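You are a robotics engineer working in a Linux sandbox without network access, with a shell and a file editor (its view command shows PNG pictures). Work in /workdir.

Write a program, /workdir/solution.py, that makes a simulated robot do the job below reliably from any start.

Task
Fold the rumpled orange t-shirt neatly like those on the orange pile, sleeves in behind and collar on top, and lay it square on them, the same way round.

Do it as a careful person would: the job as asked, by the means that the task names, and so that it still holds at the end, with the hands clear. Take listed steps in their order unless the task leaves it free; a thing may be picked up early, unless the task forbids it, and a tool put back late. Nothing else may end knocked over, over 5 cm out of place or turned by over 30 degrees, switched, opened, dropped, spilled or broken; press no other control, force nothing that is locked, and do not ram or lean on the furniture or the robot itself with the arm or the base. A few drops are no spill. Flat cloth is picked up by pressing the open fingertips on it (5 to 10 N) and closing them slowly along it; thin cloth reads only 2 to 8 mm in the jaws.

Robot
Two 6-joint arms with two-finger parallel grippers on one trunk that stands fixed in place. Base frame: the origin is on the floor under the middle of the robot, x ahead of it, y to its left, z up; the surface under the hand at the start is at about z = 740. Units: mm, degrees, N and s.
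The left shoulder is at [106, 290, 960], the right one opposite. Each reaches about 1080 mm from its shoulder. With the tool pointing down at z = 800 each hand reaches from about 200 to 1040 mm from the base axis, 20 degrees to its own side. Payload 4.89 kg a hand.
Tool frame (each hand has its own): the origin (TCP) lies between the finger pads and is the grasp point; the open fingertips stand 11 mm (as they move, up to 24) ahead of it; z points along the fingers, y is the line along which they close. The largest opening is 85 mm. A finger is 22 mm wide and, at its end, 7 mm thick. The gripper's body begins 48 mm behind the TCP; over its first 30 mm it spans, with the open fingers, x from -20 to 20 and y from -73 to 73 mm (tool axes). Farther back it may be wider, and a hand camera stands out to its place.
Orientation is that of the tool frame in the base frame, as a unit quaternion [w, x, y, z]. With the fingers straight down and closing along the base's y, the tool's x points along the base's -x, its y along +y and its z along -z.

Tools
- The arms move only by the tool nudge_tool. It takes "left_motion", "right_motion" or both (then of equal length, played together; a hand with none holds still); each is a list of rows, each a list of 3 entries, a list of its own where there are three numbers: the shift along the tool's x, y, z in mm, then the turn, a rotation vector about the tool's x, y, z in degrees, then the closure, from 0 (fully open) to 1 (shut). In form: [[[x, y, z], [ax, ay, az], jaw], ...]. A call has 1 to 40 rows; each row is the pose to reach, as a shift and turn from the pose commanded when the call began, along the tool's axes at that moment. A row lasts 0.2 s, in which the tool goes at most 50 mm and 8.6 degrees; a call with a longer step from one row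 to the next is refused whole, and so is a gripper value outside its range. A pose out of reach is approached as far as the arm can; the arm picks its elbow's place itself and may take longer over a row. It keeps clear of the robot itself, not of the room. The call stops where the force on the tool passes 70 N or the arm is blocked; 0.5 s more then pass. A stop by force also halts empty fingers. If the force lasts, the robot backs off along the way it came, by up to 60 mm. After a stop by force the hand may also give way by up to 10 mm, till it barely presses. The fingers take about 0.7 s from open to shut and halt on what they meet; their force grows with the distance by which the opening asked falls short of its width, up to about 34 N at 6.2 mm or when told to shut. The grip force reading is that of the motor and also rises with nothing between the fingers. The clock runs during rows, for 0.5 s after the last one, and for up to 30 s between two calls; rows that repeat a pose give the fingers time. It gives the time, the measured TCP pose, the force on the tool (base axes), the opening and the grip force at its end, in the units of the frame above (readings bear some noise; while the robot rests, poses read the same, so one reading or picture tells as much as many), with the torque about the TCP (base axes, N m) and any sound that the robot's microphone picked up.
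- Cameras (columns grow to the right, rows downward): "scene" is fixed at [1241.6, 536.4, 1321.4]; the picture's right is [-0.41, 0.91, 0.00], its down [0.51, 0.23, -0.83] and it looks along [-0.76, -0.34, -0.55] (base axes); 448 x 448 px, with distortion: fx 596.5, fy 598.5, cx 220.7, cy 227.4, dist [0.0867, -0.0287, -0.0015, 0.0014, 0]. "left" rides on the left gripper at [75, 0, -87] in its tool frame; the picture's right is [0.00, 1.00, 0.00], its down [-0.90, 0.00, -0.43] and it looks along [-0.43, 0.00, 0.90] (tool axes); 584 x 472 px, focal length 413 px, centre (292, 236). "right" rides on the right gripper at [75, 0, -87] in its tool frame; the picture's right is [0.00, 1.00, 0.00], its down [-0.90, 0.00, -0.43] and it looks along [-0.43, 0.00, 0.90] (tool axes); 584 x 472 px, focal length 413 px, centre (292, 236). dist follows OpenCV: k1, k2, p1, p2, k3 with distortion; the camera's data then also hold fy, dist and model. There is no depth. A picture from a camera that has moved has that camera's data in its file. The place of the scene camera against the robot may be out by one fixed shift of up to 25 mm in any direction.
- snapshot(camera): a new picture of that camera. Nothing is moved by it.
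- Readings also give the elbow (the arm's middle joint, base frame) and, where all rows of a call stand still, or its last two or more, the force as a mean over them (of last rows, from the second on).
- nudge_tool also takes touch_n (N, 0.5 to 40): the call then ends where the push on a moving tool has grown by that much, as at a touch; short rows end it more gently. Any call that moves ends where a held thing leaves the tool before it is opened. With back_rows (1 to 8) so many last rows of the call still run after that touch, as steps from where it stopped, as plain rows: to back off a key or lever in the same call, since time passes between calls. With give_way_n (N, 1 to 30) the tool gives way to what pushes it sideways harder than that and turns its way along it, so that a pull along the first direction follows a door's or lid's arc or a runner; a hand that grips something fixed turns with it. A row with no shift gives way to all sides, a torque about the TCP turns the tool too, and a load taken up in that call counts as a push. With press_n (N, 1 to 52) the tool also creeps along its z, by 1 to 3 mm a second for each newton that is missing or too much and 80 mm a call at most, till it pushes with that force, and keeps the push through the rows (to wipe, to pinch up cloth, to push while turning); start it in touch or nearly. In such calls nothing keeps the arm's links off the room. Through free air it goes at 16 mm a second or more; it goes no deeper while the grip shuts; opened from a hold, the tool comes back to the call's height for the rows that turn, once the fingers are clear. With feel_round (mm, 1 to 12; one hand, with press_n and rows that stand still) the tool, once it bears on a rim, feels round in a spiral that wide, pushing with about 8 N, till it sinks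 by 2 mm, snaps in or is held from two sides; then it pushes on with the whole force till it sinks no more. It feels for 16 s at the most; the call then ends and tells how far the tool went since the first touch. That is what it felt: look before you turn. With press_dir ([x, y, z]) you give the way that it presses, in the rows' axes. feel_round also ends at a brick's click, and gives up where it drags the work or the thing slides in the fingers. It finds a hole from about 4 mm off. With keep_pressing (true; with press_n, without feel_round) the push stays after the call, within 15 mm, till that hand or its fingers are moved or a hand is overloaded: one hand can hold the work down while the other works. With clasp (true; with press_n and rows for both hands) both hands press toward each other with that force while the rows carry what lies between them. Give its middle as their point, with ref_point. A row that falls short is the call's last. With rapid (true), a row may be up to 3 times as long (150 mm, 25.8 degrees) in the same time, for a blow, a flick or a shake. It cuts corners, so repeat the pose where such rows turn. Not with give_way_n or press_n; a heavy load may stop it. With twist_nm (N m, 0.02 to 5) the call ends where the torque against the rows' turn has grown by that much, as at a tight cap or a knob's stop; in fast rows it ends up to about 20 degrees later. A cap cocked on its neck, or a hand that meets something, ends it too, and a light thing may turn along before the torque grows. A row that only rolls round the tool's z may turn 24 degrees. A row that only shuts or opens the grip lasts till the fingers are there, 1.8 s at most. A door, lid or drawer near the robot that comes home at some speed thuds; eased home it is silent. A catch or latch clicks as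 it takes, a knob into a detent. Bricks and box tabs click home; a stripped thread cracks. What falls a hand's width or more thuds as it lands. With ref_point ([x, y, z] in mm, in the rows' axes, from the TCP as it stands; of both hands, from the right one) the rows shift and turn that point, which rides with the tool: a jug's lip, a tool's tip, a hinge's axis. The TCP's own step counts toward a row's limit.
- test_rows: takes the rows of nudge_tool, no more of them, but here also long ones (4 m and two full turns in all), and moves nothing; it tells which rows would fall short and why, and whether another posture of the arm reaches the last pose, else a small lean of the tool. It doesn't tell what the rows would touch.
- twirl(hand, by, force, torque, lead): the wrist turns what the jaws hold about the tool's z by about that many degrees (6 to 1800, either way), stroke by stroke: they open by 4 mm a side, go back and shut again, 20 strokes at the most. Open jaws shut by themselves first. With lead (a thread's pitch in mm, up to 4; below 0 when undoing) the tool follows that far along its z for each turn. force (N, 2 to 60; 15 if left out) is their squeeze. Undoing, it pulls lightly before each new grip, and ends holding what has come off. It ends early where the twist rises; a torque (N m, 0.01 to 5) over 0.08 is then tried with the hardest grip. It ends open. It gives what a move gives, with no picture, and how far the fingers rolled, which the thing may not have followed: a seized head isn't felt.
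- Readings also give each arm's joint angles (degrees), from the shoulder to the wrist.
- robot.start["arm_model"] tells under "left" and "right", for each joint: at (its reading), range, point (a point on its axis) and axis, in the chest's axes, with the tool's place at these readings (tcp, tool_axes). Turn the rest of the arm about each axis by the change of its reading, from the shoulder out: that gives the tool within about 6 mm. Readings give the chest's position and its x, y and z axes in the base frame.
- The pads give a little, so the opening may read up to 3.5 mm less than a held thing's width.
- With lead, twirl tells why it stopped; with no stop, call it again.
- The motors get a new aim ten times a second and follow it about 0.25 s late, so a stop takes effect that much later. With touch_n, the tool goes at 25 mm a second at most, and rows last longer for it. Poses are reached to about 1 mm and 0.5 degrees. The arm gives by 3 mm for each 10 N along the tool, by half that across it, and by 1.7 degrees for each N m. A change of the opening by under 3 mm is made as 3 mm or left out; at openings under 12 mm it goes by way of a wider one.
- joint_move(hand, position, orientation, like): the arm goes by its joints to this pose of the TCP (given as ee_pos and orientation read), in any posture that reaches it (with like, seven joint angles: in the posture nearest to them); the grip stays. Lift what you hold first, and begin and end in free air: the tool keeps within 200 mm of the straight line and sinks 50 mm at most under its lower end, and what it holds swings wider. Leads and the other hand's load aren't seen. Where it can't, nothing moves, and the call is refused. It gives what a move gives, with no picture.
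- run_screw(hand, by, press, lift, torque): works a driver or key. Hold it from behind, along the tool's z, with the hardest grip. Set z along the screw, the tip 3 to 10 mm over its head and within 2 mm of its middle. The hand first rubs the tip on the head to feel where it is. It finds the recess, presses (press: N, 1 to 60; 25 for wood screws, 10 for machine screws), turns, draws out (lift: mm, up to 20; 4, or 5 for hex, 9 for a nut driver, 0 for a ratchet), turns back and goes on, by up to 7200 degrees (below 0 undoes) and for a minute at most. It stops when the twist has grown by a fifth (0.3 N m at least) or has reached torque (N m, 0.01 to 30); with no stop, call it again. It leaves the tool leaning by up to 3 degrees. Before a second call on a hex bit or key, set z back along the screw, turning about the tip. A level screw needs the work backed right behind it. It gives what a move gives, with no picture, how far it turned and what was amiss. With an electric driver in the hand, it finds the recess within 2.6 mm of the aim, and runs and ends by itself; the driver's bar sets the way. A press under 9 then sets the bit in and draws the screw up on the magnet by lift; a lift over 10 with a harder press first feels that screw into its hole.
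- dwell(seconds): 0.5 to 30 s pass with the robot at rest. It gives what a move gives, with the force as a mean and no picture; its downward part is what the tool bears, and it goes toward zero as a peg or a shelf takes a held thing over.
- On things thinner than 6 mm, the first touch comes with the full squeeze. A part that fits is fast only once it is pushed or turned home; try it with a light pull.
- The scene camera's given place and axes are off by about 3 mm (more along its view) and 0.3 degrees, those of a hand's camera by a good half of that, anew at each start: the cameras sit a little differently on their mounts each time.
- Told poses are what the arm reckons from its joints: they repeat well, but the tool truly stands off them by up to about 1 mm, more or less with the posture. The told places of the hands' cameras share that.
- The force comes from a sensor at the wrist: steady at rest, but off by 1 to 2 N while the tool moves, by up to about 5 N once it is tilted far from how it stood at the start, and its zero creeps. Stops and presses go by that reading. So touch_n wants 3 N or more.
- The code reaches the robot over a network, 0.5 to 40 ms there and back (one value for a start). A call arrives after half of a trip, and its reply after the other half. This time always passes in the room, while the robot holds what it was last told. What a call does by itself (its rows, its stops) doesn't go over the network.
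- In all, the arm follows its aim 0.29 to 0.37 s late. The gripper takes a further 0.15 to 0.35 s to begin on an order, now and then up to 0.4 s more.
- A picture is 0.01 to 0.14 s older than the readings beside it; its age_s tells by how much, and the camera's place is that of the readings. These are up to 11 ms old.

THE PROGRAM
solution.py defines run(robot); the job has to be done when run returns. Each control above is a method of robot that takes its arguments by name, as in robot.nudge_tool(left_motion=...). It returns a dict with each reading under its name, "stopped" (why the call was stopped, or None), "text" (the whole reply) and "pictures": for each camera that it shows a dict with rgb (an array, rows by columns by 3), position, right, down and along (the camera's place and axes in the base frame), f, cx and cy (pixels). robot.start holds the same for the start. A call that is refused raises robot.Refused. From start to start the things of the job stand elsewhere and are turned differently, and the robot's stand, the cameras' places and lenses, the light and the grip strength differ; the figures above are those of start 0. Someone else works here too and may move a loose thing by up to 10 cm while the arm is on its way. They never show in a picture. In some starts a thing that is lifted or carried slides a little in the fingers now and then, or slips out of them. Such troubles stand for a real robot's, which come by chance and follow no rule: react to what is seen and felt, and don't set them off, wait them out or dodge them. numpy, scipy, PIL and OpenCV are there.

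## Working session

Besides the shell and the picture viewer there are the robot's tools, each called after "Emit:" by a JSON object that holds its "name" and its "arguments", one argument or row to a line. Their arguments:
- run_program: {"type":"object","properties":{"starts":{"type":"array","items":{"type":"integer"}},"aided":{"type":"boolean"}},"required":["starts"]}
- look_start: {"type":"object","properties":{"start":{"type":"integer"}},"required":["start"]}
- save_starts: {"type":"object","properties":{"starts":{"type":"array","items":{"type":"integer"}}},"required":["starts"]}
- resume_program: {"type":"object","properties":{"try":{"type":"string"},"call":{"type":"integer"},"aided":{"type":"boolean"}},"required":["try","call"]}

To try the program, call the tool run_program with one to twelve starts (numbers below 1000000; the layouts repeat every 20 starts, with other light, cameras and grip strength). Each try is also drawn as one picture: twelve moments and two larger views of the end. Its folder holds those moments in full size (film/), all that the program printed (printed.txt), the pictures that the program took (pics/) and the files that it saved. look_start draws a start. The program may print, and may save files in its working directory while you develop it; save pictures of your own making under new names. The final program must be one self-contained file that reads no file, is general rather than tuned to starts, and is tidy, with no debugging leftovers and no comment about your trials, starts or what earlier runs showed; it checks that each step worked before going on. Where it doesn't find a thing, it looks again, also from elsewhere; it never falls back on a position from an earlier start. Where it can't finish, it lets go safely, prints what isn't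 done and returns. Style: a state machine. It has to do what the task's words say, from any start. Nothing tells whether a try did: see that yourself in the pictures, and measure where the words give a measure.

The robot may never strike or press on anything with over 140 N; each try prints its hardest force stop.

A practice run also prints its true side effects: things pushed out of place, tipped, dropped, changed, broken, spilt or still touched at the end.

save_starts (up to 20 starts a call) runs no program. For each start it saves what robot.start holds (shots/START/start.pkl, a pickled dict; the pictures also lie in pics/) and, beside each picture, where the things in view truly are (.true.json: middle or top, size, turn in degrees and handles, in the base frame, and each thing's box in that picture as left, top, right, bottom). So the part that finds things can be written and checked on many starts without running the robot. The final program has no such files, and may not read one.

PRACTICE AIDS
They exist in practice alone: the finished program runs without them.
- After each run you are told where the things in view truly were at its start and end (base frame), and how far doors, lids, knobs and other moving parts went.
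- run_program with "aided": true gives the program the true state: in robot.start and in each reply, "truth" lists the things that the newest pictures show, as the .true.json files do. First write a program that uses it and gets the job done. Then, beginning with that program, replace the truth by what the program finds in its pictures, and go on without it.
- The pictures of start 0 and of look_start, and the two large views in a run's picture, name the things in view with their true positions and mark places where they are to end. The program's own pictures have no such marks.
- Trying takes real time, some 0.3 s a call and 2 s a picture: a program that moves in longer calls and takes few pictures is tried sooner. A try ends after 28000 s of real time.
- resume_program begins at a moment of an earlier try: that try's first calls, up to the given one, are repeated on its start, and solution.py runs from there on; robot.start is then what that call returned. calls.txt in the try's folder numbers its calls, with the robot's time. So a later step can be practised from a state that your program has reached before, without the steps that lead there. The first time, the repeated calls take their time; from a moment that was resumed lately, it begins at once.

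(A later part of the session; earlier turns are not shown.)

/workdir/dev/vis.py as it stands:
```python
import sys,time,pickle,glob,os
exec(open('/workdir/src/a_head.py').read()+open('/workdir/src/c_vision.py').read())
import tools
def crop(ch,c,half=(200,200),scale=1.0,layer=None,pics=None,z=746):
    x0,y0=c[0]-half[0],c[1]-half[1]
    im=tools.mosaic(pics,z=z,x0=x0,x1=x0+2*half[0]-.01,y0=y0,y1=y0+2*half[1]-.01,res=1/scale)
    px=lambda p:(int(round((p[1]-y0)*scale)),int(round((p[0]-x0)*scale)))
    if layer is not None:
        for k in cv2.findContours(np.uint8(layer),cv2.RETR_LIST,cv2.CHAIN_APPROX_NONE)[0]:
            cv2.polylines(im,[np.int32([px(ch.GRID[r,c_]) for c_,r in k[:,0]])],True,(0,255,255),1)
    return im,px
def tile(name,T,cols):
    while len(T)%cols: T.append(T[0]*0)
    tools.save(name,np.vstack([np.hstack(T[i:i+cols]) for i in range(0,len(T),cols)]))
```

View /workdir/runs/055_start3019/film.png

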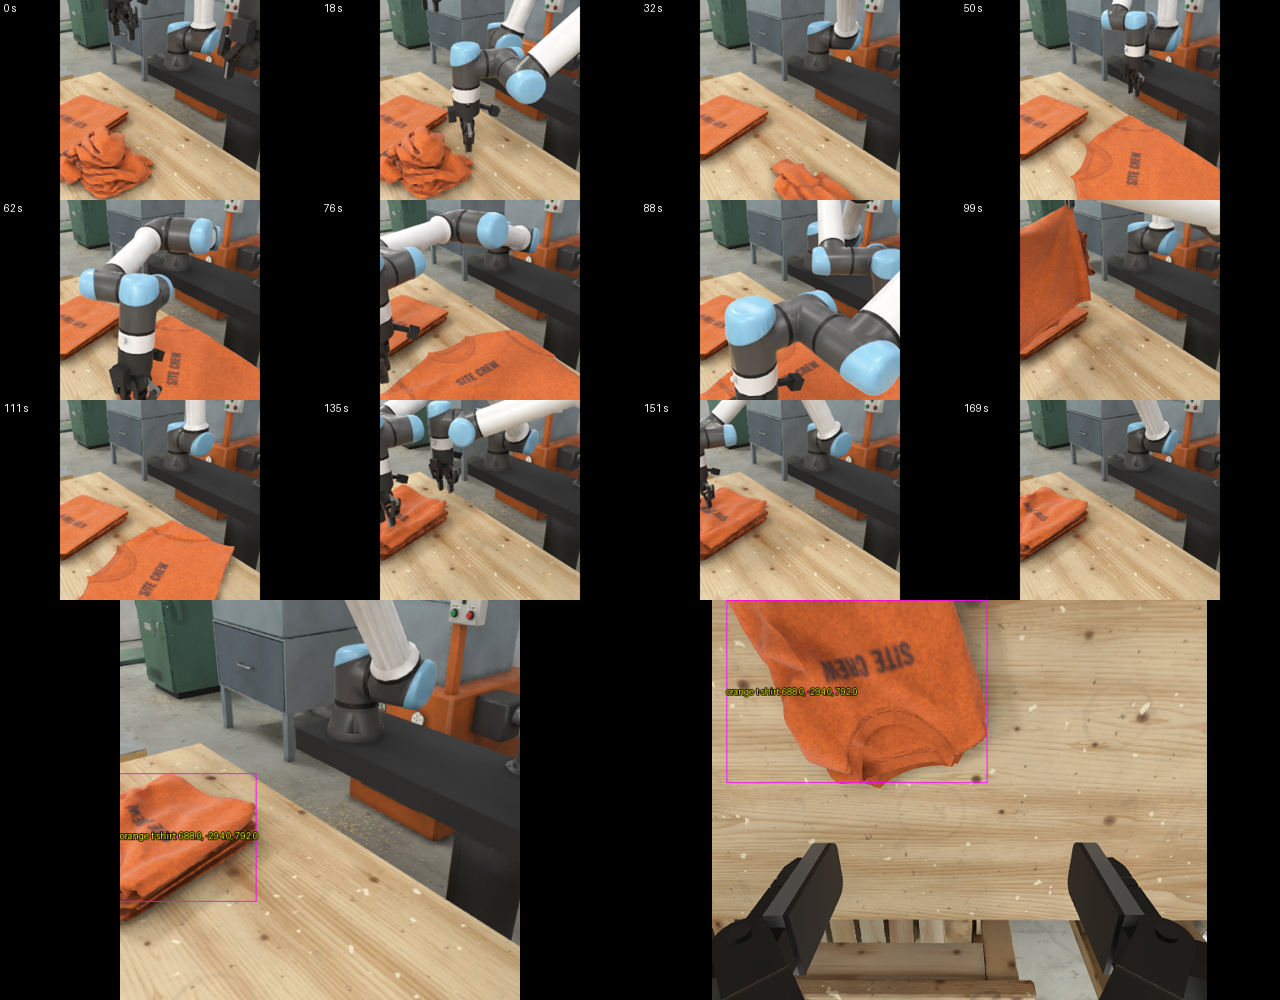

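View /workdir/runs/055_start3002/film.png

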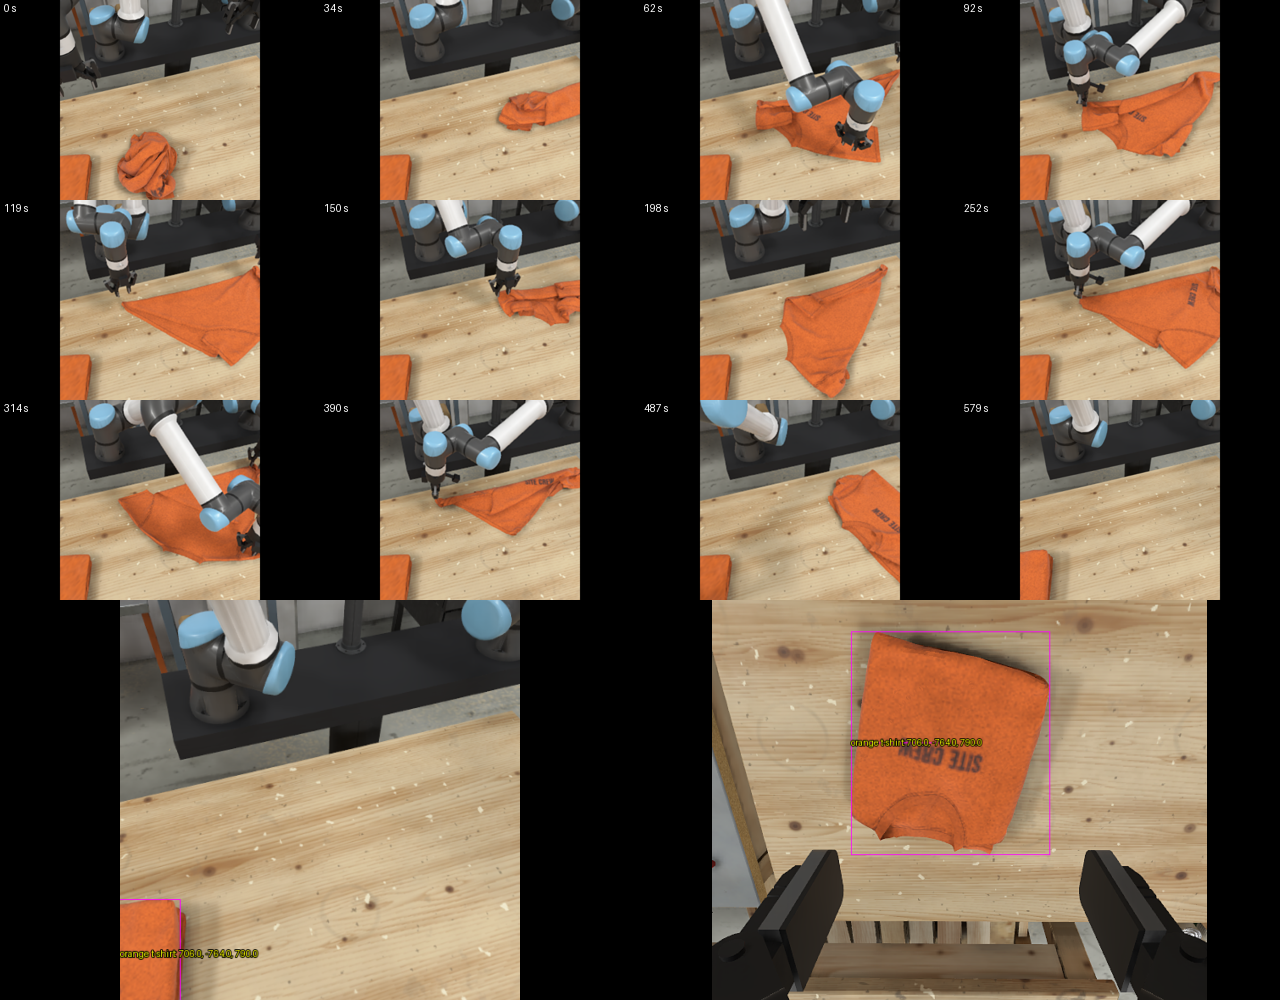

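```bash
cd /workdir; cat src/a_head.py src/b_arms.py 2>/dev/null | head -520; ls src dev
```

```text
"""Folds a rumpled t-shirt like those on the pile and lays it square on them.

The job is a state machine (class Job). After every hold the robot looks, and how the shirt lies picks the next state:

  in a heap  unfold     one hand lifts a corner, the other takes the tail, and they spread it along that diagonal
  spread     flatten    it is lifted by one side seam and laid out flat, face up
  flat       halve      it is lifted across its middle and laid down with the hem behind the shoulders
  halved     stack      it is lifted along one side and let down on the pile so that both sleeves go in behind
  stacked    square_up  a corner that has rolled in is ironed outward
             smooth     the folds are patted down
             inspect    the result is measured, and done again if it isn't square

A pile that is in the way or out of reach is slid aside for the work and pushed back at the end. When a step goes
wrong, the robot sets down what it still holds and surveys the table afresh.

Units are mm, degrees, N and s, in the robot's base frame.
"""
from contextlib import suppress

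import cv2
import numpy as np
from scipy import ndimage
from scipy.spatial.transform import Rotation

HANDS = ("left", "right")
SIDE = {"left": 1.0, "right": -1.0}
UP = np.array([0.0, 0.0, 1.0])
TABLE_Z = 740.0
PILE_Z = 779.0


class Trouble(Exception):
    """A step did not work; the hands are cleared and the robot looks again."""


class Parted(Trouble):
    """A move was stopped because something left the fingers."""


class Impossible(Exception):
    """The job cannot be finished."""


# ---------------------------------------------------------------------------------------------- geometry

def unit(v):
    v = np.asarray(v, float)
    return v / np.linalg.norm(v, axis=-1, keepdims=True)


def dot(a, b):
    return (a * b).sum(-1)


def bearing(v):
    return float(np.degrees(np.arctan2(v[1], v[0])))


def toward(degrees):
    return np.stack([np.cos(np.radians(degrees)), np.sin(np.radians(degrees))], -1)


def wrap(degrees, period=360):
    return (degrees + period / 2) % period - period / 2


class Frame:
    """A place and a pair of axes on the table. Calling it turns its own coordinates into the base frame's."""

    def __init__(self, origin, axes):
        self.origin = np.asarray(origin, float)
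        self.axes = np.asarray(axes, float)

    @classmethod
    def at(cls, origin, heading, mirror=1):
        return cls(origin, [toward(heading), mirror * toward(heading + 90)])

    def __call__(self, points):
        return np.asarray(points, float) @ self.axes + self.origin

    def local(self, points):
        return (np.asarray(points, float) - self.origin) @ np.linalg.inv(self.axes)

    def shifted(self, by):
        return Frame(self.origin + by, self.axes)

    def mirrored(self):
        return Frame(self.origin, self.axes * [[1], [-1]])

    @property
    def heading(self):
        return bearing(self.axes[0])

    @property
    def mirror(self):
        return np.sign(np.linalg.det(self.axes))


# ---------------------------------------------------------------------------------------------- the arms' shape
# A hand's state is (x, y, z, yaw, tilt, lean, opening): the place of the fingertips, the turn about the vertical,
# the least tilt of the fingers away from the arm's foot, their lean to the side, and the gap between them.
# The right arm is reckoned as a mirrored left one.

STATE = {"x": 0, "y": 1, "z": 2, "yaw": 3, "tilt": 4, "lean": 5, "opening": 6}
FINGERS_DOWN = Rotation.from_euler("y", 180, degrees=True)
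FOOT = np.array([60.0, 420.0, 960.0])
UPPER_ARM, FOREARM, WRIST_SIDE, WRIST_DROP = 425.0, 392.0, 134.0, 100.0
TIP = 24.0
HAND = 242.0 + TIP
STRETCHED = 805.0
WIDE_OPEN = 85.0
LINK_RADII = np.array([88.0, 95, 38, 43, 43, 45, 25, 25])
LEANS = {"left": np.array([(tilt, lean) for tilt in range(0, 71, 10) for lean in (0, -10, -20, -30)]),
         "right": np.array([(0, lean) for lean in (0, 10, 20, 30)])}
LEAN_PAIRS = np.indices([len(LEANS[hand]) for hand in HANDS]).reshape(2, -1)
LEAN_OPTIONS = np.hstack([LEANS[hand][picks] for hand, picks in zip(HANDS, LEAN_PAIRS)]).astype(float)


def fingers_short(opening):
    """How much less far open fingertips stand out than shut ones."""
    return 57 - np.sqrt(57 ** 2 - max(opening / 2 - 6, 0) ** 2)


def posture(hand, tips):
    """For fingertip places: the bearing of the arm, the tilt needed to get there, and the reach to spare."""
    x, y, height = np.moveaxis(np.asarray(tips, float) * [1, SIDE[hand], 1] - FOOT, -1, 0)
    across = np.maximum(np.hypot(x, y), 150)
    heading = SIDE[hand] * (np.arctan2(y, x) + np.arcsin(WRIST_SIDE / across))
    out = np.sqrt(across ** 2 - WRIST_SIDE ** 2)
    span, wrist = np.hypot(out, height), np.hypot(WRIST_DROP, HAND)
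    bend = np.arccos(np.clip((span ** 2 + wrist ** 2 - STRETCHED ** 2) / (2 * span * wrist), -1, 1))
    tilt = np.maximum(0, np.arctan2(height, out) - bend + np.arctan2(HAND, WRIST_DROP))
    return np.degrees(heading), np.degrees(tilt), STRETCHED + wrist - span


def wrist_of(tips, pointing):
    """The two corners of the left wrist, the normal of the arm's plane, and how far the arm is stretched."""
    lower = tips - HAND * pointing
    x, y, _ = np.moveaxis(lower - FOOT, -1, 0)
    angle = np.arctan2(y, x) + np.arcsin(np.minimum(1, WRIST_SIDE / np.hypot(x, y)))
    normal = np.stack([-np.sin(angle), np.cos(angle), 0 * angle], -1)
    upper = lower - WRIST_DROP * unit(np.cross(pointing, normal))
    return lower, upper, normal, np.linalg.norm(upper + WRIST_SIDE * normal - FOOT, axis=-1)


def tool_poses(hand, states):
    """Tool positions and rotations for hand states, tilted outward as far as the reach demands."""
    mirror = np.array([1, SIDE[hand], 1])
    heading, least, _ = posture(hand, states[:, :3])
    forward = np.column_stack([toward(heading), 0 * heading])
    hinge = np.cross(forward, UP)
    leaning = states[:, 5:6] * forward
    tilts = np.where(least > 0, np.maximum(least, states[:, 4]), states[:, 4])[:, None] + np.arange(0, 40, 4.0)
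    turns = tilts[..., None] * hinge[:, None] + leaning[:, None]
    pointing = Rotation.from_rotvec(turns.reshape(-1, 3), degrees=True).apply(-UP).reshape(turns.shape)
    spans = np.minimum.accumulate(wrist_of((states[:, :3] * mirror)[:, None], pointing * mirror)[3], axis=1)
    tilt = np.array([np.interp(-max(STRETCHED + 0.5, s[-1] + 0.01), -s, t) for s, t in zip(spans, tilts)])
    rotations = (Rotation.from_rotvec(tilt[:, None] * hinge + leaning, degrees=True)
                 * Rotation.from_rotvec(states[:, 3:4] * UP, degrees=True) * FINGERS_DOWN)
    return states[:, :3] - TIP * rotations.apply(UP), rotations


def links(hand, states):
    """The axes of the arm's links, hand and camera for hand states, and how far the arm is stretched."""
    mirror = np.array([1, SIDE[hand], 1])
    tool, rotations = tool_poses(hand, states)
    tool, x, z = tool * mirror, rotations.apply([1, 0, 0]) * mirror, rotations.apply(UP) * mirror
    lower, upper, normal, span = wrist_of(tool + TIP * z, z)
    forward = np.cross(normal, UP)
    rise = np.arctan2(upper[:, 2] - FOOT[2], dot(upper - FOOT, forward))
    rise += np.arccos(np.clip((span ** 2 + UPPER_ARM ** 2 - FOREARM ** 2) / (2 * UPPER_ARM * span), -1, 1))
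    elbow = FOOT + UPPER_ARM * (np.cos(rise)[:, None] * forward + np.sin(rise)[:, None] * UP)
    camera = tool + 75 * x - 87 * z
    axes = [(FOOT - 138 * normal, elbow - 138 * normal), (elbow - 147 * normal, elbow - 27 * normal),
            (elbow - 7 * normal, upper + 127 * normal), (upper + 137 * normal, upper),
            (upper + (upper - lower) / 5, lower), (lower - 20 * z, lower + 170 * z),
            (tool - 50 * z, tool + 10 * z), (camera, camera - 25 * z)]
    return np.array(axes).transpose(2, 0, 1, 3) * mirror, span


def clearance(left, right):
    """The least gap between the two arms' links."""
    points = left[:, :, :1] + np.linspace(0, 1, 7)[:, None] * (left[:, :, 1:] - left[:, :, :1])
    start = right[:, None, None, :, 0]
    along = right[:, None, None, :, 1] - start
    offset = points[:, :, :, None] - start
    share = np.clip(dot(offset, along) / dot(along, along), 0, 1)
    distance = np.linalg.norm(offset - share[..., None] * along, axis=-1).min(2)
    return (distance - LINK_RADII[:, None] - LINK_RADII).min((1, 2))


def try_leans(states):
    """For one state of each hand and every pair of leans: the gap between the arms and any overstretch."""
    axes, spans = [], []
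    for hand, picks in zip(HANDS, LEAN_PAIRS):
        leaning = np.tile(states[hand], (len(LEANS[hand]), 1))
        leaning[:, 4:6] = LEANS[hand]
        link_axes, span = links(hand, leaning)
        axes.append(link_axes[picks])
        spans.append(span[picks])
    return clearance(*axes), np.maximum(0, np.maximum(*spans) - STRETCHED - 2)


def keep_apart(paths):
    """Fills in how the wrists lean along a path of both hands, so that the arms clear each other."""
    steps = np.maximum(*[np.linalg.norm(np.diff(path[:, :3], axis=0), axis=1) for path in paths.values()])
    travel = np.r_[0, np.cumsum(steps + 1e-3)]
    stops = np.unique(np.r_[np.searchsorted(travel, np.arange(0, travel[-1], 40)), len(travel) - 1])
    for path in paths.values():
        path[:, 4:6] = path[0, 4:6] * np.maximum(0, 1 - travel / min(travel[-1], 200))[:, None]
    if clearance(*[links(hand, paths[hand][stops])[0] for hand in HANDS]).min() > 16:
        return
    first = np.r_[paths["left"][0, 4:6], paths["right"][0, 4:6]]
    change = 3 * ((LEAN_OPTIONS[:, None] - LEAN_OPTIONS) ** 2).sum(-1)
    cost = 3 * ((LEAN_OPTIONS - first) ** 2).sum(1)
    came_from = []
    for stop in stops[1:]:
        gap, overstretch = try_leans({hand: paths[hand][stop] for hand in HANDS})
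        upright = 0.3 if paths["left"][stop, 2] > TABLE_Z + 120 else 5
        came_from.append((cost[:, None] + change).argmin(0))
        cost = (cost[:, None] + change).min(0) + upright * (LEAN_OPTIONS ** 2).sum(1)
        cost += 100 * np.maximum(0, 20 - gap) ** 2 + 1e4 * overstretch
    picks = [cost.argmin()]
    for choices in came_from[:0:-1]:
        picks.insert(0, choices[picks[0]])
    leans = np.vstack([first, LEAN_OPTIONS[picks]])
    for column in range(4):
        paths[HANDS[column // 2]][:, 4 + column % 2] = np.interp(travel, travel[stops], leans[:, column])


def to(xy=None, z=None, **more):
    """A waypoint: the parts of a hand's state that are to change."""
    if xy is not None:
        more.update(x=xy[0], y=xy[1])
    if z is not None:
        more.update(z=z)
    return more


# ---------------------------------------------------------------------------------------------- moving

class Arms:
    """Moves the hands along waypoints, and pinches, holds and lets go of cloth."""

    ROW_TIME = 0.2
    PINCH_FORCE = 7
    EMPTY = 0.8
    DRAW_UP = 70

    def __init__(self, robot):
        self.robot = robot
        self.readings = dict(robot.start)
        self.holding = set()
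        self.state = {hand: np.r_[np.zeros(6), min(self.width(hand), WIDE_OPEN)] for hand in HANDS}
        self.aim = {}
        for hand in HANDS:
            self.take_bearings(hand)

    def width(self, hand):
        return self.readings[hand + "_width"]

    def force(self, hand):
        return np.array(self.readings[hand + "_ft_force"], float)

    def xy(self, hand):
        return self.state[hand][:2].copy()

    def take_bearings(self, hand):
        """Sets the hand's state to its measured pose."""
        position = np.array(self.readings[hand + "_ee_pos"], float)
        rotation = Rotation.from_quat(np.roll(self.readings[hand + "_orientation"], -1))
        state = np.r_[position + TIP * rotation.apply(UP), 0, self.state[hand][4:]]
        turn = (FINGERS_DOWN * tool_poses(hand, state[None])[1][0].inv() * rotation * FINGERS_DOWN).apply([1, 0, 0])
        heading = posture(hand, state[:3])[0]
        state[3] = heading + wrap(bearing(turn) - heading)
        self.state[hand], self.aim[hand] = state, (position, rotation)

    def play(self, rows, **options):
        """Sends rows of hand states. Raises Trouble if they are stopped, fall short or lose the cloth."""
        for first in range(0, len(next(iter(rows.values()))), 40):
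            call, ends = dict(options), {}
            for hand, states in rows.items():
                states = states[first:first + 40]
                positions, rotations = tool_poses(hand, states)
                position, rotation = self.aim[hand]
                shifts = rotation.inv().apply(positions - position)
                turns = (rotation.inv() * rotations).as_rotvec(degrees=True)
                jaws = np.clip(1 - states[:, 6] / WIDE_OPEN, 0, 1)
                call[hand + "_motion"] = [list(row) for row in zip(shifts.tolist(), turns.tolist(), jaws.tolist())]
                ends[hand] = states[-1].copy(), (positions[-1], rotations[-1])
                strides = self.strides(np.vstack([position, positions]), Rotation.concatenate([rotation, rotations]))
                if strides.max() > 49:
                    call["rapid"] = True
            try:
                reply = self.robot.nudge_tool(**call)
            except self.robot.Refused as refusal:
                raise Trouble(f"a move was refused: {refusal}")
            self.readings.update(reply)
            miss = 0
            for hand in rows:
                self.state[hand], self.aim[hand] = ends[hand]
                off = np.linalg.norm(reply[hand + "_ee_pos"] - self.aim[hand][0])
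                if reply["stopped"] or "press_n" in options or off > 12 or any("out of reach" in key for key in reply):
                    self.take_bearings(hand)
                miss = max(miss, off)
            if any(self.width(hand) < self.EMPTY for hand in self.holding):
                raise Trouble("the shirt slipped from a hand")
            if reply["stopped"] or miss > 45:
                reason = reply["stopped"] or "a move fell short"
                raise Parted(reason) if "left the tool" in reason else Trouble(reason)

    @staticmethod
    def strides(positions, rotations):
        """Length of each step between poses, a turn counting as the shift that takes as long."""
        turns = np.degrees((rotations[:-1].inv() * rotations[1:]).magnitude())
        return np.maximum(np.linalg.norm(np.diff(positions, axis=0), axis=1), 5.9 * turns)

    def go(self, ways, speed=650, push=1800, settle=0, **options):
        """Takes each hand through its waypoints, all in step, speeding up and slowing down evenly."""
        paths = {}
        for hand, waypoints in ways.items():
            knots = [self.state[hand]]
            for waypoint in waypoints:
                knots.append(knots[-1].copy())
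                knots[-1][[STATE[name] for name in waypoint]] = list(waypoint.values())
                heading = posture(hand, knots[-1][:3])[0]
                knots[-1][3] = np.clip(knots[-1][3], heading - 160, heading + 160)
            at = np.linspace(0, len(waypoints), 121)
            paths[hand] = np.column_stack([np.interp(at, range(len(knots)), part) for part in np.transpose(knots)])
        if len(paths) == 2:
            keep_apart(paths)
        travel = np.r_[0, np.cumsum(np.max([self.strides(*tool_poses(*item)) for item in paths.items()], 0) + 1e-4)]
        length = travel[-1]
        speed = min(speed, np.sqrt(length * push))
        ramp = speed / push
        duration = length / speed + ramp
        t = np.linspace(0, duration, int(np.ceil(duration / self.ROW_TIME)) + 1)[1:]
        done = np.select([t < ramp, t > duration - ramp], [push * t ** 2 / 2, length - push * (duration - t) ** 2 / 2],
                         speed * (t - ramp / 2))
        done = np.r_[done, [length] * settle]
        self.play({hand: np.column_stack([np.interp(done, travel, part) for part in path.T])
                   for hand, path in paths.items()}, **options)

    def travel(self, goals):
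        """Takes empty hands to their goals, rising clear of the table first."""
        ways = {hand: [to(z=max(self.state[hand][2], TABLE_Z + 170)), goal] for hand, goal in goals.items()}
        try:
            self.go(ways, settle=1)
        except Parted:  # what the open fingers rested on counts as held
            self.go(ways, settle=1)

    def aside(self, hand, work):
        """A goal that keeps a hand out of the way of the other one's work."""
        y = max(450, SIDE[hand] * work[1] + 450)
        return to((420, SIDE[hand] * y), TABLE_Z + 360, yaw=0, opening=WIDE_OPEN)

    def photograph(self, spots, height=520):
        """Pictures from above the spots (by hand), or from as near to there as the hands can point down."""
        goals = {}
        for hand, (x, y) in spots.items():
            x, z = max(x, 380), TABLE_Z + height
            while posture(hand, [x, y, z])[1] > 0:
                if z > TABLE_Z + 390:
                    z -= 20
                else:
                    x, y = x - 10, y + 25 * np.sign(SIDE[hand] * FOOT[1] - y)
            goals[hand] = to((x, y), z, yaw=0, opening=WIDE_OPEN)
        if len(goals) == 1 and not self.holding:
            idle, = set(HANDS) - set(goals)
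            goals[idle] = self.aside(idle, (x, y))
        self.travel(goals)
        return [self.robot.snapshot(camera=hand)["pictures"][hand] for hand in spots]

    @staticmethod
    def pinch_yaw(hand, spot, ridge, turn, opening):
        """The yaw that raises a ridge nearest to the one wanted with level fingertips, and leaves room to turn."""
        heading, tilt, _ = posture(hand, [*spot, TABLE_Z])
        room = np.degrees(np.arcsin(min(1, 2 / (opening * np.sin(np.radians(tilt)) + 1e-6))))
        off = np.clip(wrap(ridge - heading, 180), -room, room)
        return heading - turn / 2 + wrap(off + turn / 2, 180)

    def work_fingers(self, hands, gaps):
        """Takes the fingers through a series of gaps while they press on the cloth."""
        rows = {hand: np.tile(self.state[hand], (len(gaps), 1)) for hand in hands}
        for states in rows.values():
            states[:, 6] = gaps
            states[1::2, :2] += 1.5 * toward(states[0, 3])  # a slight rub keeps the fingers from sticking
        self.play(rows, press_n=self.PINCH_FORCE)

    def pinch(self, spots, ridge, opening, turn=0, z=TABLE_Z, full=None):
        """Pinches up a ridge of cloth at each hand's (spot, inward direction).

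        Tries again, wider and farther in, on a miss or where the jaws read less than `full`, that of all the layers.
        """
        for attempt in range(3):
            gap = opening + 6 * attempt
            todo = {hand: spot + 8 * attempt * inward
                    for hand, (spot, inward) in spots.items() if hand not in self.holding}
            goals = {hand: to(spot, z + 60, yaw=self.pinch_yaw(hand, spot, ridge, turn, gap), opening=gap)
                     for hand, spot in todo.items()}
            if attempt:  # opening the fingers as they press spreads the first ridge flat again
                self.go({hand: [to(z=z + 3)] for hand in todo}, speed=200, push=1200)
                self.work_fingers(todo, gap * np.r_[0, 0, np.linspace(0, 1, 9), 1, 1])
                self.go({hand: [to(z=z + 40), goal] for hand, goal in goals.items()})
            else:
                work = next(iter(todo.values()))
                self.travel({**{hand: self.aside(hand, work) for hand in HANDS if hand not in self.holding}, **goals})
            self.go({hand: [to(z=z + 3 - fingers_short(gap))] for hand in todo}, speed=200, push=1200)
            self.work_fingers(todo, gap * np.r_[1, np.linspace(1, 0, 9), 0, 0, 0])
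            if any(self.width(hand) > 5 for hand in todo):  # cloth may be trapped under the tips, not between them
                with suppress(Parted):
                    self.go({hand: [to(z=z + 20)] for hand in todo}, settle=2)
            wanted = full if full and not attempt else {}
            self.holding |= {hand for hand in todo if self.width(hand) >= wanted.get(hand, self.EMPTY)}
            if self.holding >= set(spots):
                return
        raise Trouble("the fingers caught no cloth")

    def iron(self, anchor, way, z):
        """Opens the right hand on the cloth, sloping so that one finger pins it while the other glides along `way`."""
        slope = 9
        off = bearing(way) - posture("right", [*anchor, z])[0]
        tilt, lean = slope * toward(off)
        stroke = [to(anchor + gap / 2 * way, z + gap / 2 * np.sin(np.radians(slope)) - fingers_short(gap), opening=gap)
                  for gap in (16, 34, 52, 70, WIDE_OPEN)]
        above = to(z=z + 70, yaw=wrap(bearing(way) + 90, 180), tilt=tilt, lean=lean)
        self.go({"right": [{**stroke[0], **above}]})
        self.go({"right": stroke[:1]}, speed=100, push=600)
        self.go({"right": stroke[:1]}, settle=5, press_n=9)
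        self.go({"right": stroke}, speed=16, push=200, settle=2, press_n=9)
        self.travel({"right": to(tilt=0, lean=0)})

    def release(self, away=(0, 0), hands=HANDS):
        """Opens the hands that hold cloth and draws them up out of it."""
        rows = {hand: np.tile(self.state[hand], (5, 1)) for hand in self.holding & set(hands)}
        self.holding -= set(rows)
        for states in rows.values():
            states[:, 6] = 40
            states[1:, 2] += self.DRAW_UP * np.array([0.1, 0.35, 0.7, 1])
            states[1:, :2] += np.outer([0.35, 0.7, 0.9, 1], away)
        if rows:
            self.play(rows)


class Bar:
    """Both hands carrying one line of the shirt. Its poses are (middle, bearing from right to left hand, z)."""

    def __init__(self, arms, stretch=0):
        self.arms = arms
        line = arms.xy("left") - arms.xy("right")
        self.length = np.linalg.norm(line) + stretch
        self.yaw = {hand: arms.state[hand][3] for hand in HANDS}
        self.start = (arms.xy("left") + arms.xy("right")) / 2, bearing(line), min(arms.state[h][2] for h in HANDS)

    def move(self, poses, speed, push=1200, settle=0):
        ways = {hand: [] for hand in HANDS}
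        for middle, angle, z in poses:
            turn = wrap(angle - self.start[1])
            for hand in HANDS:
                end = middle + SIDE[hand] * self.length / 2 * toward(angle)
                ways[hand].append(to(end, z, yaw=self.yaw[hand] + turn))
        self.arms.go(ways, speed, push, settle)

    def lift(self, pose, upright=0.25, **pace):
        """Rises to a pose, straight up for the first share of the way."""
        middle, angle, z = self.start
        shift, turn, rise = pose[0] - middle, wrap(pose[1] - angle), pose[2] - z
        shares = np.linspace(0, 1, 7)[1:]
        steps = zip(np.maximum(0, (shares - upright) / (1 - upright)), np.minimum(1, 1.3 * shares))
        self.move([(middle + across * shift, angle + across * turn, z + up * rise) for across, up in steps], **pace)

    def pull_taut(self, pose, longest):
        """Draws the hands apart in short steps till the cloth between them pulls."""
        def tension():
            return (self.arms.force("right") - self.arms.force("left"))[:2] @ toward(pose[1]) / 2

        slack = tension()
        while self.length < longest and tension() - slack < 1.2:
            self.length += 24
            self.move([pose], speed=450)
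        self.length -= 10

dev:
all.sh
arm.py
both.py
brief.sh
build.sh
clean.py
close.py
e1.py
e2.py
e3.py
e4.py
e5.py
e6.py
e7.py
e8.py
e9.py
ev.py
fin.py
fin2.py
free.py
hook.py
hooktest.py
ink.py
insp.py
kin.py
lib0.py
lib1.py
lib2.py
lib3.py
looks.py
mock.py
p.py
par.py
r.sh
r1.py
r10.py
r11.py
r12.py
r13.py
r14.py
r15.py
r2.py
r3.py
r4.py
r5.py
r6.py
r7.py
r8.py
r9.py
shots.py
shots2.py
st.py
t1.py
t10.py
t11.py
t12.py
t13.py
t14.py
t15.py
t16.py
t17.py
t18.py
t19.py
t2.py
t20.py
t21.py
t22.py
t23.py
t3.py
t4.py
t5.py
t6.py
t7.py
t8.py
t9.py
tails.py
tools.py
vis.py
world.py
world2.py
x.sh
x1.py

src:
a_head.py
b_arms.py
c_vision.py
d_job.py
```

```bash
cd /workdir/runs; cut -c1-220 055_start3002/calls.txt | head -20; grep -n -i "stop" 055_start3002/calls.txt | cut -c1-300; ls 055_start3002/pics | head -20; cat /workdir/dev/clean.py; cat /workdir/dev/fin.py
```

```text
1 1.7 s nudge_tool
2 1.7 s snapshot
3 1.7 s snapshot
4 3.6 s nudge_tool
5 3.6 s snapshot
6 3.6 s snapshot
7 5.5 s nudge_tool
8 5.5 s snapshot
9 5.5 s snapshot
10 7.2 s nudge_tool
11 7.2 s snapshot
12 7.3 s snapshot
13 19.4 s nudge_tool
14 20.6 s nudge_tool
15 23.9 s nudge_tool
16 27.4 s nudge_tool
17 31.1 s nudge_tool
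18 33.6 s nudge_tool
19 33.6 s snapshot
20 35.8 s nudge_tool
000_left.json
000_left.png
000_right.json
000_right.png
000_scene.json
000_scene.png
002_left.json
002_left.png
003_right.json
003_right.png
005_left.json
005_left.png
006_right.json
006_right.png
009_left.json
009_left.png
010_right.json
010_right.png
012_left.json
012_left.png
"""rebuild inspect/close-up pkl's from a clean run's pictures"""
import sys, glob, json, pickle, numpy as np, cv2
from PIL import Image
exec("".join(open(f"/workdir/src/{n}.py").read() for n in ("a_head","b_arms","c_vision","d_job")))
def load(f):
    d=json.load(open(f[:-4]+".json")); d["rgb"]=np.array(Image.open(f).convert("RGB")); return d
for r in sys.argv[1:]:
    fs=sorted(glob.glob(f"/workdir/runs/{r}/pics/*_right.png"),key=lambda f:int(f.split("/")[-1].split("_")[0]))
    z=np.array([json.load(open(f[:-4]+".json"))["position"][2] for f in fs])
    close=np.flatnonzero((z<1110)&(z>1060)); close=close[close>0]
    last=close[-1]; first=last
    while first-1 in close: first-=1
    pile,q=Chart([load(fs[first-1])],PILE_Z-4).fit(PILE,1e5)
    P=(pile.origin,pile.axes)
    pickle.dump(([load(f) for f in fs[last+1:last+5]],[],P),open(f"/workdir/runs/{r}/look99_inspect.pkl","wb"))
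    for k,i in enumerate(range(first,last+1,3)):
        pickle.dump(([load(f) for f in fs[i:i+3]],[],P),open(f"/workdir/runs/{r}/close_{k+1}.pkl","wb"))
    print(r,pile.origin.round(),round(pile.heading,1),round(q,2),"close-ups",last+1-first,"of",len(close))
exec(open('/workdir/dev/vis.py').read())
def final(name,runs,cols=3):
    T=[]
    for r in runs:
        fs=sorted(glob.glob(f'/workdir/runs/{r}/look*_inspect.pkl'),key=lambda f:int(f.split('look')[-1].split('_')[0]))
        if not fs: continue
        pics,tr,pile=pickle.load(open(fs[-1],'rb')); F=Frame(*pile)
        H,b,col=tools.sweep(pics,F.origin,F.heading,half=(230,190))
        im=cv2.applyColorMap(np.clip((H+8-740)/(840-740)*255,0,255).astype('u1'),cv2.COLORMAP_TURBO)[:,:,::-1].copy(); im[b<.15]=0
        S,Tt=np.meshgrid(np.arange(-230,230,1.),np.arange(-190,190,1.),indexing='ij'); G=F(np.dstack([S,Tt])); best=np.full(S.shape,1e9); top=np.zeros(S.shape+(3,),'u1')
        for p in pics:
            u,v=tools.project(p,np.dstack([G,np.full(S.shape,795.)])); u=u.astype('f4');v=v.astype('f4'); ok=cv2.remap(1-tools.FING,u,v,cv2.INTER_NEAREST)>0
            d=np.linalg.norm(G-p['position'][:2],axis=-1); m=ok&(d<best); best[m]=d[m]; top[m]=cv2.remap(p['rgb'],u,v,cv2.INTER_LINEAR)[m]
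        im=cv2.resize(im,(380,460)); f=lambda s,t:(int(t+190),int(s+230))
        for i in (top,im): cv2.rectangle(i,f(-186,-143),f(186,143),(255,255,255),1)
        for s in range(-160,170,64):
            for t in range(-120,130,60): cv2.putText(im,str(int(H[(s+230)//2,(t+190)//2]+8-779)),(f(s,t)[0]-8,f(s,t)[1]+4),0,0.4,(0,0,0),1)
        for t in tr:
            if 'neck' in t:
                for i,q in enumerate(t['own_corners']+[t['neck']]): cv2.putText(top,str(i),tuple(np.add(f(*F.local(q[:2])),(-4,4)).tolist()),0,.45,(0,255,255),1)
                cv2.putText(top,f"top {t['top_z']-779:.0f}",(300,14),0,.45,(255,255,0))
        cv2.putText(top,r,(3,14),0,.45,(255,255,0)); T.append(np.hstack([top,im]) if len(runs)<=4 else np.vstack([top,im[::2,::2].repeat(2,1)]))
    tile(name,T,min(len(T),2 if len(runs)<=4 else cols))
if __name__=='__main__': final(sys.argv[1],sys.argv[2:],6 if len(sys.argv)>8 else 3)
```

```bash
cd /workdir; cat src/c_vision.py
```

```text
# ---------------------------------------------------------------------------------------------- vision

def outline(*lines, step=10):
    """Points along polylines that have the cloth on their right, with the outward normal at each."""
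    points, normals = [], []
    for line in lines:
        for a, b in zip(np.array(line[:-1], float), np.array(line[1:], float)):
            n = max(1, round(np.linalg.norm(b - a) / step))
            points += [a + (b - a) * (i + 0.5) / n for i in range(n)]
            normals += [toward(bearing(b - a) + 90)] * n
    return np.array(points), np.array(normals)


def both_sides(line):
    return line, [(u, -v) for u, v in reversed(line)]


# The shirt's own coordinates: u runs from the hem to the collar, v to the left of the middle line, face up.
HALF_WIDTH = 237
FOLD_U = 328
PRINT_U = 505
SHOULDER = [(622, 190), (660, 96), (680, 74), (664, 36), (660, 0)]
SPREAD = outline([(10, HALF_WIDTH), (400, HALF_WIDTH), (392, 295), (525, 345), (612, 200), (650, 110)])
FLAT = outline(*both_sides([(0, 0), (0, HALF_WIDTH), (380, HALF_WIDTH)]), *both_sides(SHOULDER))
HALVED = outline(*both_sides([(FOLD_U - 10, 0), (FOLD_U - 10, 200)]), *both_sides(SHOULDER), step=7)
# A folded shirt, about its middle.
PILE_HALF = np.array([186.0, 143.0])
PILE_SIDE = [(-183, 0), (-181, 122), (-170, 135), (133, 141), (145, 126), (152, 88), (169, 72), (156, 35), (155, 0)]
PILE = outline(*both_sides(PILE_SIDE))
CORNERS = np.array([(-1, -1), (-1, 1), (1, 1), (1, -1)])

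FINGER = np.array([(0, 0.8), (0.17, 0.59), (0.27, 0.59), (0.29, 0.76), (0.21, 1), (0, 1)])


def project(picture, xy, z):
    d = np.concatenate([xy, np.full(xy.shape[:-1] + (1,), z)], -1).astype("f4") - np.float32(picture["position"])
    depth = np.maximum(d @ np.float32(picture["along"]), 1)
    return [np.float32(picture[centre] + picture["f"] * (d @ np.float32(picture[axis])) / depth)
            for centre, axis in (("cx", "right"), ("cy", "down"))]


def unhidden(picture, pile=None):
    """Mask of the pixels that show neither the fingers nor the pile."""
    rows, columns = picture["rgb"].shape[:2]
    mask = np.zeros((rows, columns), "u1")
    mask[2:-2, 2:-2] = 1
    for shape in (FINGER, [1, 0] + FINGER * [-1, 1]):
        cv2.fillPoly(mask, [np.int32(shape * [columns, rows])], 0)
    if pile is not None:
        corners = pile(CORNERS * (PILE_HALF + [12, 14]) + [4, -3])
        box = np.vstack([np.column_stack(project(picture, corners, z)) for z in (TABLE_Z, PILE_Z)])
        cv2.fillConvexPoly(mask, cv2.convexHull(np.int32(box.clip(-20000, 20000))), 0)
    return mask


def blur(image, sigma):
    return cv2.GaussianBlur(np.float32(image), (0, 0), sigma)


def relief(pictures, xy, levels):
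    """The height of the cloth at a grid of spots: the level at which its grain looks the same in all the pictures."""
    views = [(picture, np.log(blur(picture["rgb"].mean(2), 0.8) + 5), unhidden(picture)) for picture in pictures]
    likeness = []
    for z in levels:
        grains = []
        for picture, grey, shown in views:
            u, v = project(picture, xy, z)
            grain = cv2.remap(grey, u, v, cv2.INTER_LINEAR, borderMode=cv2.BORDER_REPLICATE)
            grain -= blur(grain, 2)
            grains.append(cv2.remap(shown, u, v, cv2.INTER_NEAREST) * grain / np.sqrt(blur(grain ** 2, 1.5) + 1e-6))
        likeness.append(blur(np.sum(grains, 0) ** 2 - np.square(grains).sum(0), 4))
    return levels[np.argmax(likeness, 0)]


class Chart:
    """The table from straight above at height z, pieced together from the most upright view of each spot."""

    CELL = 2.0
    ORIGIN = np.array([240.0, -1400.0])
    GRID = ORIGIN + CELL * np.stack(np.indices((520, 1300)), -1)
    ORANGE = 0.42

    def __init__(self, pictures, z=TABLE_Z + 6, pile=None):
        shape = self.GRID.shape[:2]
        slant = np.full(shape, np.inf)
        bare, cloth, self.wood, self.ink = np.zeros((4, *shape), bool)
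        for picture in pictures:
            u, v = project(picture, self.GRID, z)
            eye = np.asarray(picture["position"])
            lean = np.linalg.norm(self.GRID - eye[:2], axis=-1) / (eye[2] - z)
            shown = (cv2.remap(unhidden(picture, pile), u, v, cv2.INTER_NEAREST) > 0) & (lean < 1.3)
            colours = cv2.remap(blur(picture["rgb"], 0.8), u, v, cv2.INTER_LINEAR)
            red, green, blue = np.moveaxis(np.log(colours + 4), -1, 0)
            redness, woodiness = red - green, red - blue + 0.15 * green
            orange, plain = shown & (redness > self.ORANGE), shown & (redness <= self.ORANGE)
            # Each camera has its own colour cast, so ink and wood are told by levels within the picture.
            cloth_level = np.median(redness[orange]) if orange.any() else 0
            wood_level = np.percentile(woodiness[plain], 75) if plain.any() else 0
            bare |= plain & (green > np.log(55))
            better = shown & (lean < slant)
            slant[better] = lean[better]
            cloth[better] = orange[better]
            self.ink[better] = redness[better] < cloth_level - 0.14
            self.wood[better] = woodiness[better] > wood_level - 0.19
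        self.seen = np.isfinite(slant)
        self.cloth = self.patches(cloth)
        self.footprint = self.patches(self.cloth & ~bare)
        self.field = blur(np.where(self.cloth, 1, -1) * self.seen, 1)

    @classmethod
    def patches(cls, mask, least_area=2500):
        labels, _ = ndimage.label(ndimage.binary_fill_holes(ndimage.binary_opening(mask)))
        return (labels > 0) & (np.bincount(labels.ravel())[labels] * cls.CELL ** 2 > least_area)

    def sample(self, layer, points):
        cells = (np.asarray(points) - self.ORIGIN) / self.CELL
        return ndimage.map_coordinates(np.float32(layer), np.moveaxis(cells, -1, 0), order=1)

    def shirt(self, layer):
        """The largest patch of a layer, as points; empty if there is none."""
        labels, count = ndimage.label(layer)
        return self.GRID[labels == (np.bincount(labels.ravel())[1:].argmax() + 1 if count else -1)]

    def table_edges(self, inside):
        """Near, left and right edges of the wooden top round a point on it, or as far as it was seen."""
        def run(strip, seen, start, step):
            wood = (strip & seen).sum(1) > 0.6 * np.maximum(seen.sum(1), 20)
            while 0 <= start + step < len(wood) and wood[start + step]:
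                start += step
            return start

        top = self.wood | self.cloth
        row, column = np.int32((inside - self.ORIGIN) / self.CELL)
        band = slice(max(0, column - 150), column + 150)
        near = run(top[:, band], self.seen[:, band], row, -1)
        band = slice(near + 20, near + 220)
        left, right = (run(top[band].T, self.seen[band].T, column, step) for step in (1, -1))
        return self.ORIGIN[[0, 1, 1]] + self.CELL * np.array([near, left, right])

    def to_edge(self, points, directions, reach):
        """How far along each direction the cloth's edge lies; NaN where none is seen within reach."""
        steps = np.arange(-reach, reach + 1.0)
        field = self.sample(self.field, points[:, None] + steps[:, None] * directions[:, None])
        edge = (field[:, 4:-5] > 0) & (field[:, 5:-4] <= 0) & (field[:, 9:] < -0.5)
        offsets = steps[4:-5] + 0.5
        return np.where(edge.any(1), offsets[np.where(edge, np.abs(offsets), np.inf).argmin(1)], np.nan)

    def search(self, shape, mirrors=(1,), keep=4):
        """The few poses at which an outline runs best between cloth and table."""
        cell = 8.0
        field = cv2.resize(self.field, None, fx=self.CELL / cell, fy=self.CELL / cell, interpolation=cv2.INTER_AREA)
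        origin = self.ORIGIN + (cell - self.CELL) / 2
        points, normals = shape
        middle = (points.min(0) + points.max(0)) / 2
        size = int(np.linalg.norm(points - middle, axis=1).max() / cell) + 6
        found = []
        for mirror in mirrors:
            for heading in range(-180, 180, 5):
                turn = Frame.at((0, 0), heading, mirror)
                kernel = np.zeros((2 * size + 1, 2 * size + 1), "f4")
                for out in (-26, -12, 12, 26):
                    cells = np.rint(turn(points - middle + out * normals) / cell).astype(int) + size
                    np.add.at(kernel, tuple(cells.T), -np.sign(out))
                score = cv2.filter2D(field, -1, kernel, borderType=cv2.BORDER_CONSTANT)
                best = np.array(np.unravel_index(score.argmax(), score.shape))
                found.append((score.max(), turn.shifted(origin + cell * best - turn(middle))))
        chosen = []
        for _, frame in sorted(found, key=lambda f: -f[0]):
            if all(frame.mirror != c.mirror or abs(wrap(frame.heading - c.heading)) > 25 for c in chosen):
                chosen.append(frame)
        return chosen[:keep]

    def refine(self, shape, frame, stiffness):
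        """Bends a pose onto the cloth's edges. Returns it with the share of the outline that then fits."""
        points, normals = shape
        middle = points.mean(0)
        for reach in (50, 40, 30, 22, 16, 16, 16):
            out = unit(normals @ frame.axes)
            offset = self.to_edge(frame(points), out, reach + 5)
            weight = np.nan_to_num(1 / np.sqrt(1 + (4 * offset / reach) ** 2))
            (u, v), (nu, nv) = (points - middle).T, normals.T
            rows = np.column_stack([nu, nv, u * nv - v * nu, u * nu, v * nv, u * nv + v * nu]) * weight[:, None]
            metric = frame.axes @ frame.axes.T
            strain = np.array([metric[0, 0] - 1, metric[1, 1] - 1, metric[0, 1]]) / 2
            damping = np.diag([0.1, 0.1, 10, stiffness, stiffness, stiffness])
            wanted = np.r_[np.nan_to_num(offset) * weight, 0, 0, 0, -stiffness * strain]
            du, dv, turn, su, sv, shear = np.linalg.lstsq(np.vstack([rows, damping]), wanted, rcond=None)[0]
            axes = np.array([[1 + su, shear + turn], [shear - turn, 1 + sv]]) @ frame.axes
            frame = Frame(frame(middle + [du, dv]) - middle @ axes, axes)
        offset = self.to_edge(frame(points), unit(normals @ frame.axes), 20)
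        return frame, float(np.nan_to_num(1 / (1 + (offset / 9) ** 4)).mean())

    def fit(self, shape, stiffness, mirrors=(1,)):
        fits = [self.refine(shape, frame, stiffness) for frame in self.search(shape, mirrors)]
        return max(fits, key=lambda fit: fit[1])

    def lettering(self, frame, expected, within):
        """The chest print near an expected spot: how much of it shows (mm²), and its middle in the frame."""
        half = np.array([30, 100])
        spots = expected + np.stack(np.mgrid[[slice(-r, r + 1, self.CELL) for r in half + within]], -1)
        ink = self.sample(self.ink & ndimage.binary_erosion(self.cloth, iterations=4), frame(spots)) > 0.5
        density = cv2.blur(np.float32(ink), (81, 21), borderType=cv2.BORDER_CONSTANT)
        peak = spots[np.unravel_index(density.argmax(), density.shape)]
        letters = spots[ink & (np.abs(spots - peak) < half).all(-1)]
        if not len(letters):
            return 0, expected
        middle = letters[:, 0].mean(), np.percentile(letters[:, 1], [2, 98]).mean()
        return len(letters) * self.CELL ** 2, np.array(middle)

    def tips(self, nearest):
        """Spots just inside the tips of the shirt's footprint beyond x = `nearest`, with their inward directions.

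        Narrow tips on the robot's side come first: they are the likeliest to be a free corner within reach.
        """
        body = self.shirt(self.footprint & (self.GRID[..., 0] > nearest))
        if not len(body):
            return []
        found = []
        for tip in cv2.convexHull(np.float32(body))[:, 0]:
            inward = unit(body.mean(0) - tip)
            depth, distance = (body - tip) @ inward, np.linalg.norm(body - tip, axis=1)
            end = (distance < 32) & (depth < depth[distance < 32].min() + 20)
            if self.sample(self.seen, tip + 16 * toward(np.arange(0, 360, 30))).min() > 0.5:
                found.append(((distance < 50).sum() - 120 * inward[0], body[end].mean(0), inward))
        chosen = []
        for _, spot, inward in sorted(found, key=lambda f: f[0]):
            if all(np.linalg.norm(spot - other) > 60 for other, _ in chosen):
                chosen.append((spot, inward))
        return chosen

    def diagonal(self):
        """A rough pose of the shirt, taking a corner between two long edges for the hem's; None if it has none."""
        body = self.shirt(self.cloth)
        for contour in cv2.findContours(np.uint8(self.cloth), cv2.RETR_EXTERNAL, cv2.CHAIN_APPROX_NONE)[0]:
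            corners = self.ORIGIN + self.CELL * cv2.approxPolyDP(contour, 30 / self.CELL, True)[:, 0, ::-1]
            edges = np.array([np.roll(corners, step, 0) - corners for step in (1, -1)])
            lengths = np.linalg.norm(edges, axis=-1)
            shorter = lengths.min(0) * (dot(*edges) > -0.25 * lengths.prod(0))
            if shorter.max() > 300:
                hem = corners[shorter.argmax()]
                along = bearing(body[np.linalg.norm(body - hem, axis=1).argmax()] - hem)
                mirror = np.sign(wrap(bearing(body.mean(0) - hem) - along))
                pose = Frame.at((0, 0), along + 35 * mirror, mirror)
                return pose.shifted(hem - pose((0, HALF_WIDTH)))
        return None

    def far_end(self, start):
        """The spot just inside the shirt's end that lies farthest from `start`; None if that end isn't in view."""
        body = self.shirt(self.cloth)
        if not len(body):
            return None
        tip = body[np.linalg.norm(body - start, axis=1).argmax()]
        if self.sample(self.seen, [tip + 12 * unit(tip - start)])[0] < 0.5:
            return None
        return body[np.linalg.norm(body - tip, axis=1) < 32].mean(0)

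    def corner(self, near, outward):
        """The spot just inside the cloth's corner that points `outward` near a place; None if no cloth is there."""
        body = self.GRID[self.cloth]
        body = body[np.linalg.norm(body - near, axis=1) < 110]
        if not len(body):
            return None
        tip = body[(body @ outward).argmax()]
        return body[np.linalg.norm(body - tip, axis=1) < 32].mean(0)

    def inside(self, start, middle, margin):
        """The first spot from `start` toward `middle` that lies a margin inside the cloth; None if none is near."""
        way = start + np.arange(0, 90, 2.0)[:, None] * unit(middle - start)
        deep = self.sample(ndimage.distance_transform_edt(self.cloth, self.CELL), way) > margin
        return way[deep.argmax()] if deep.any() else None
```

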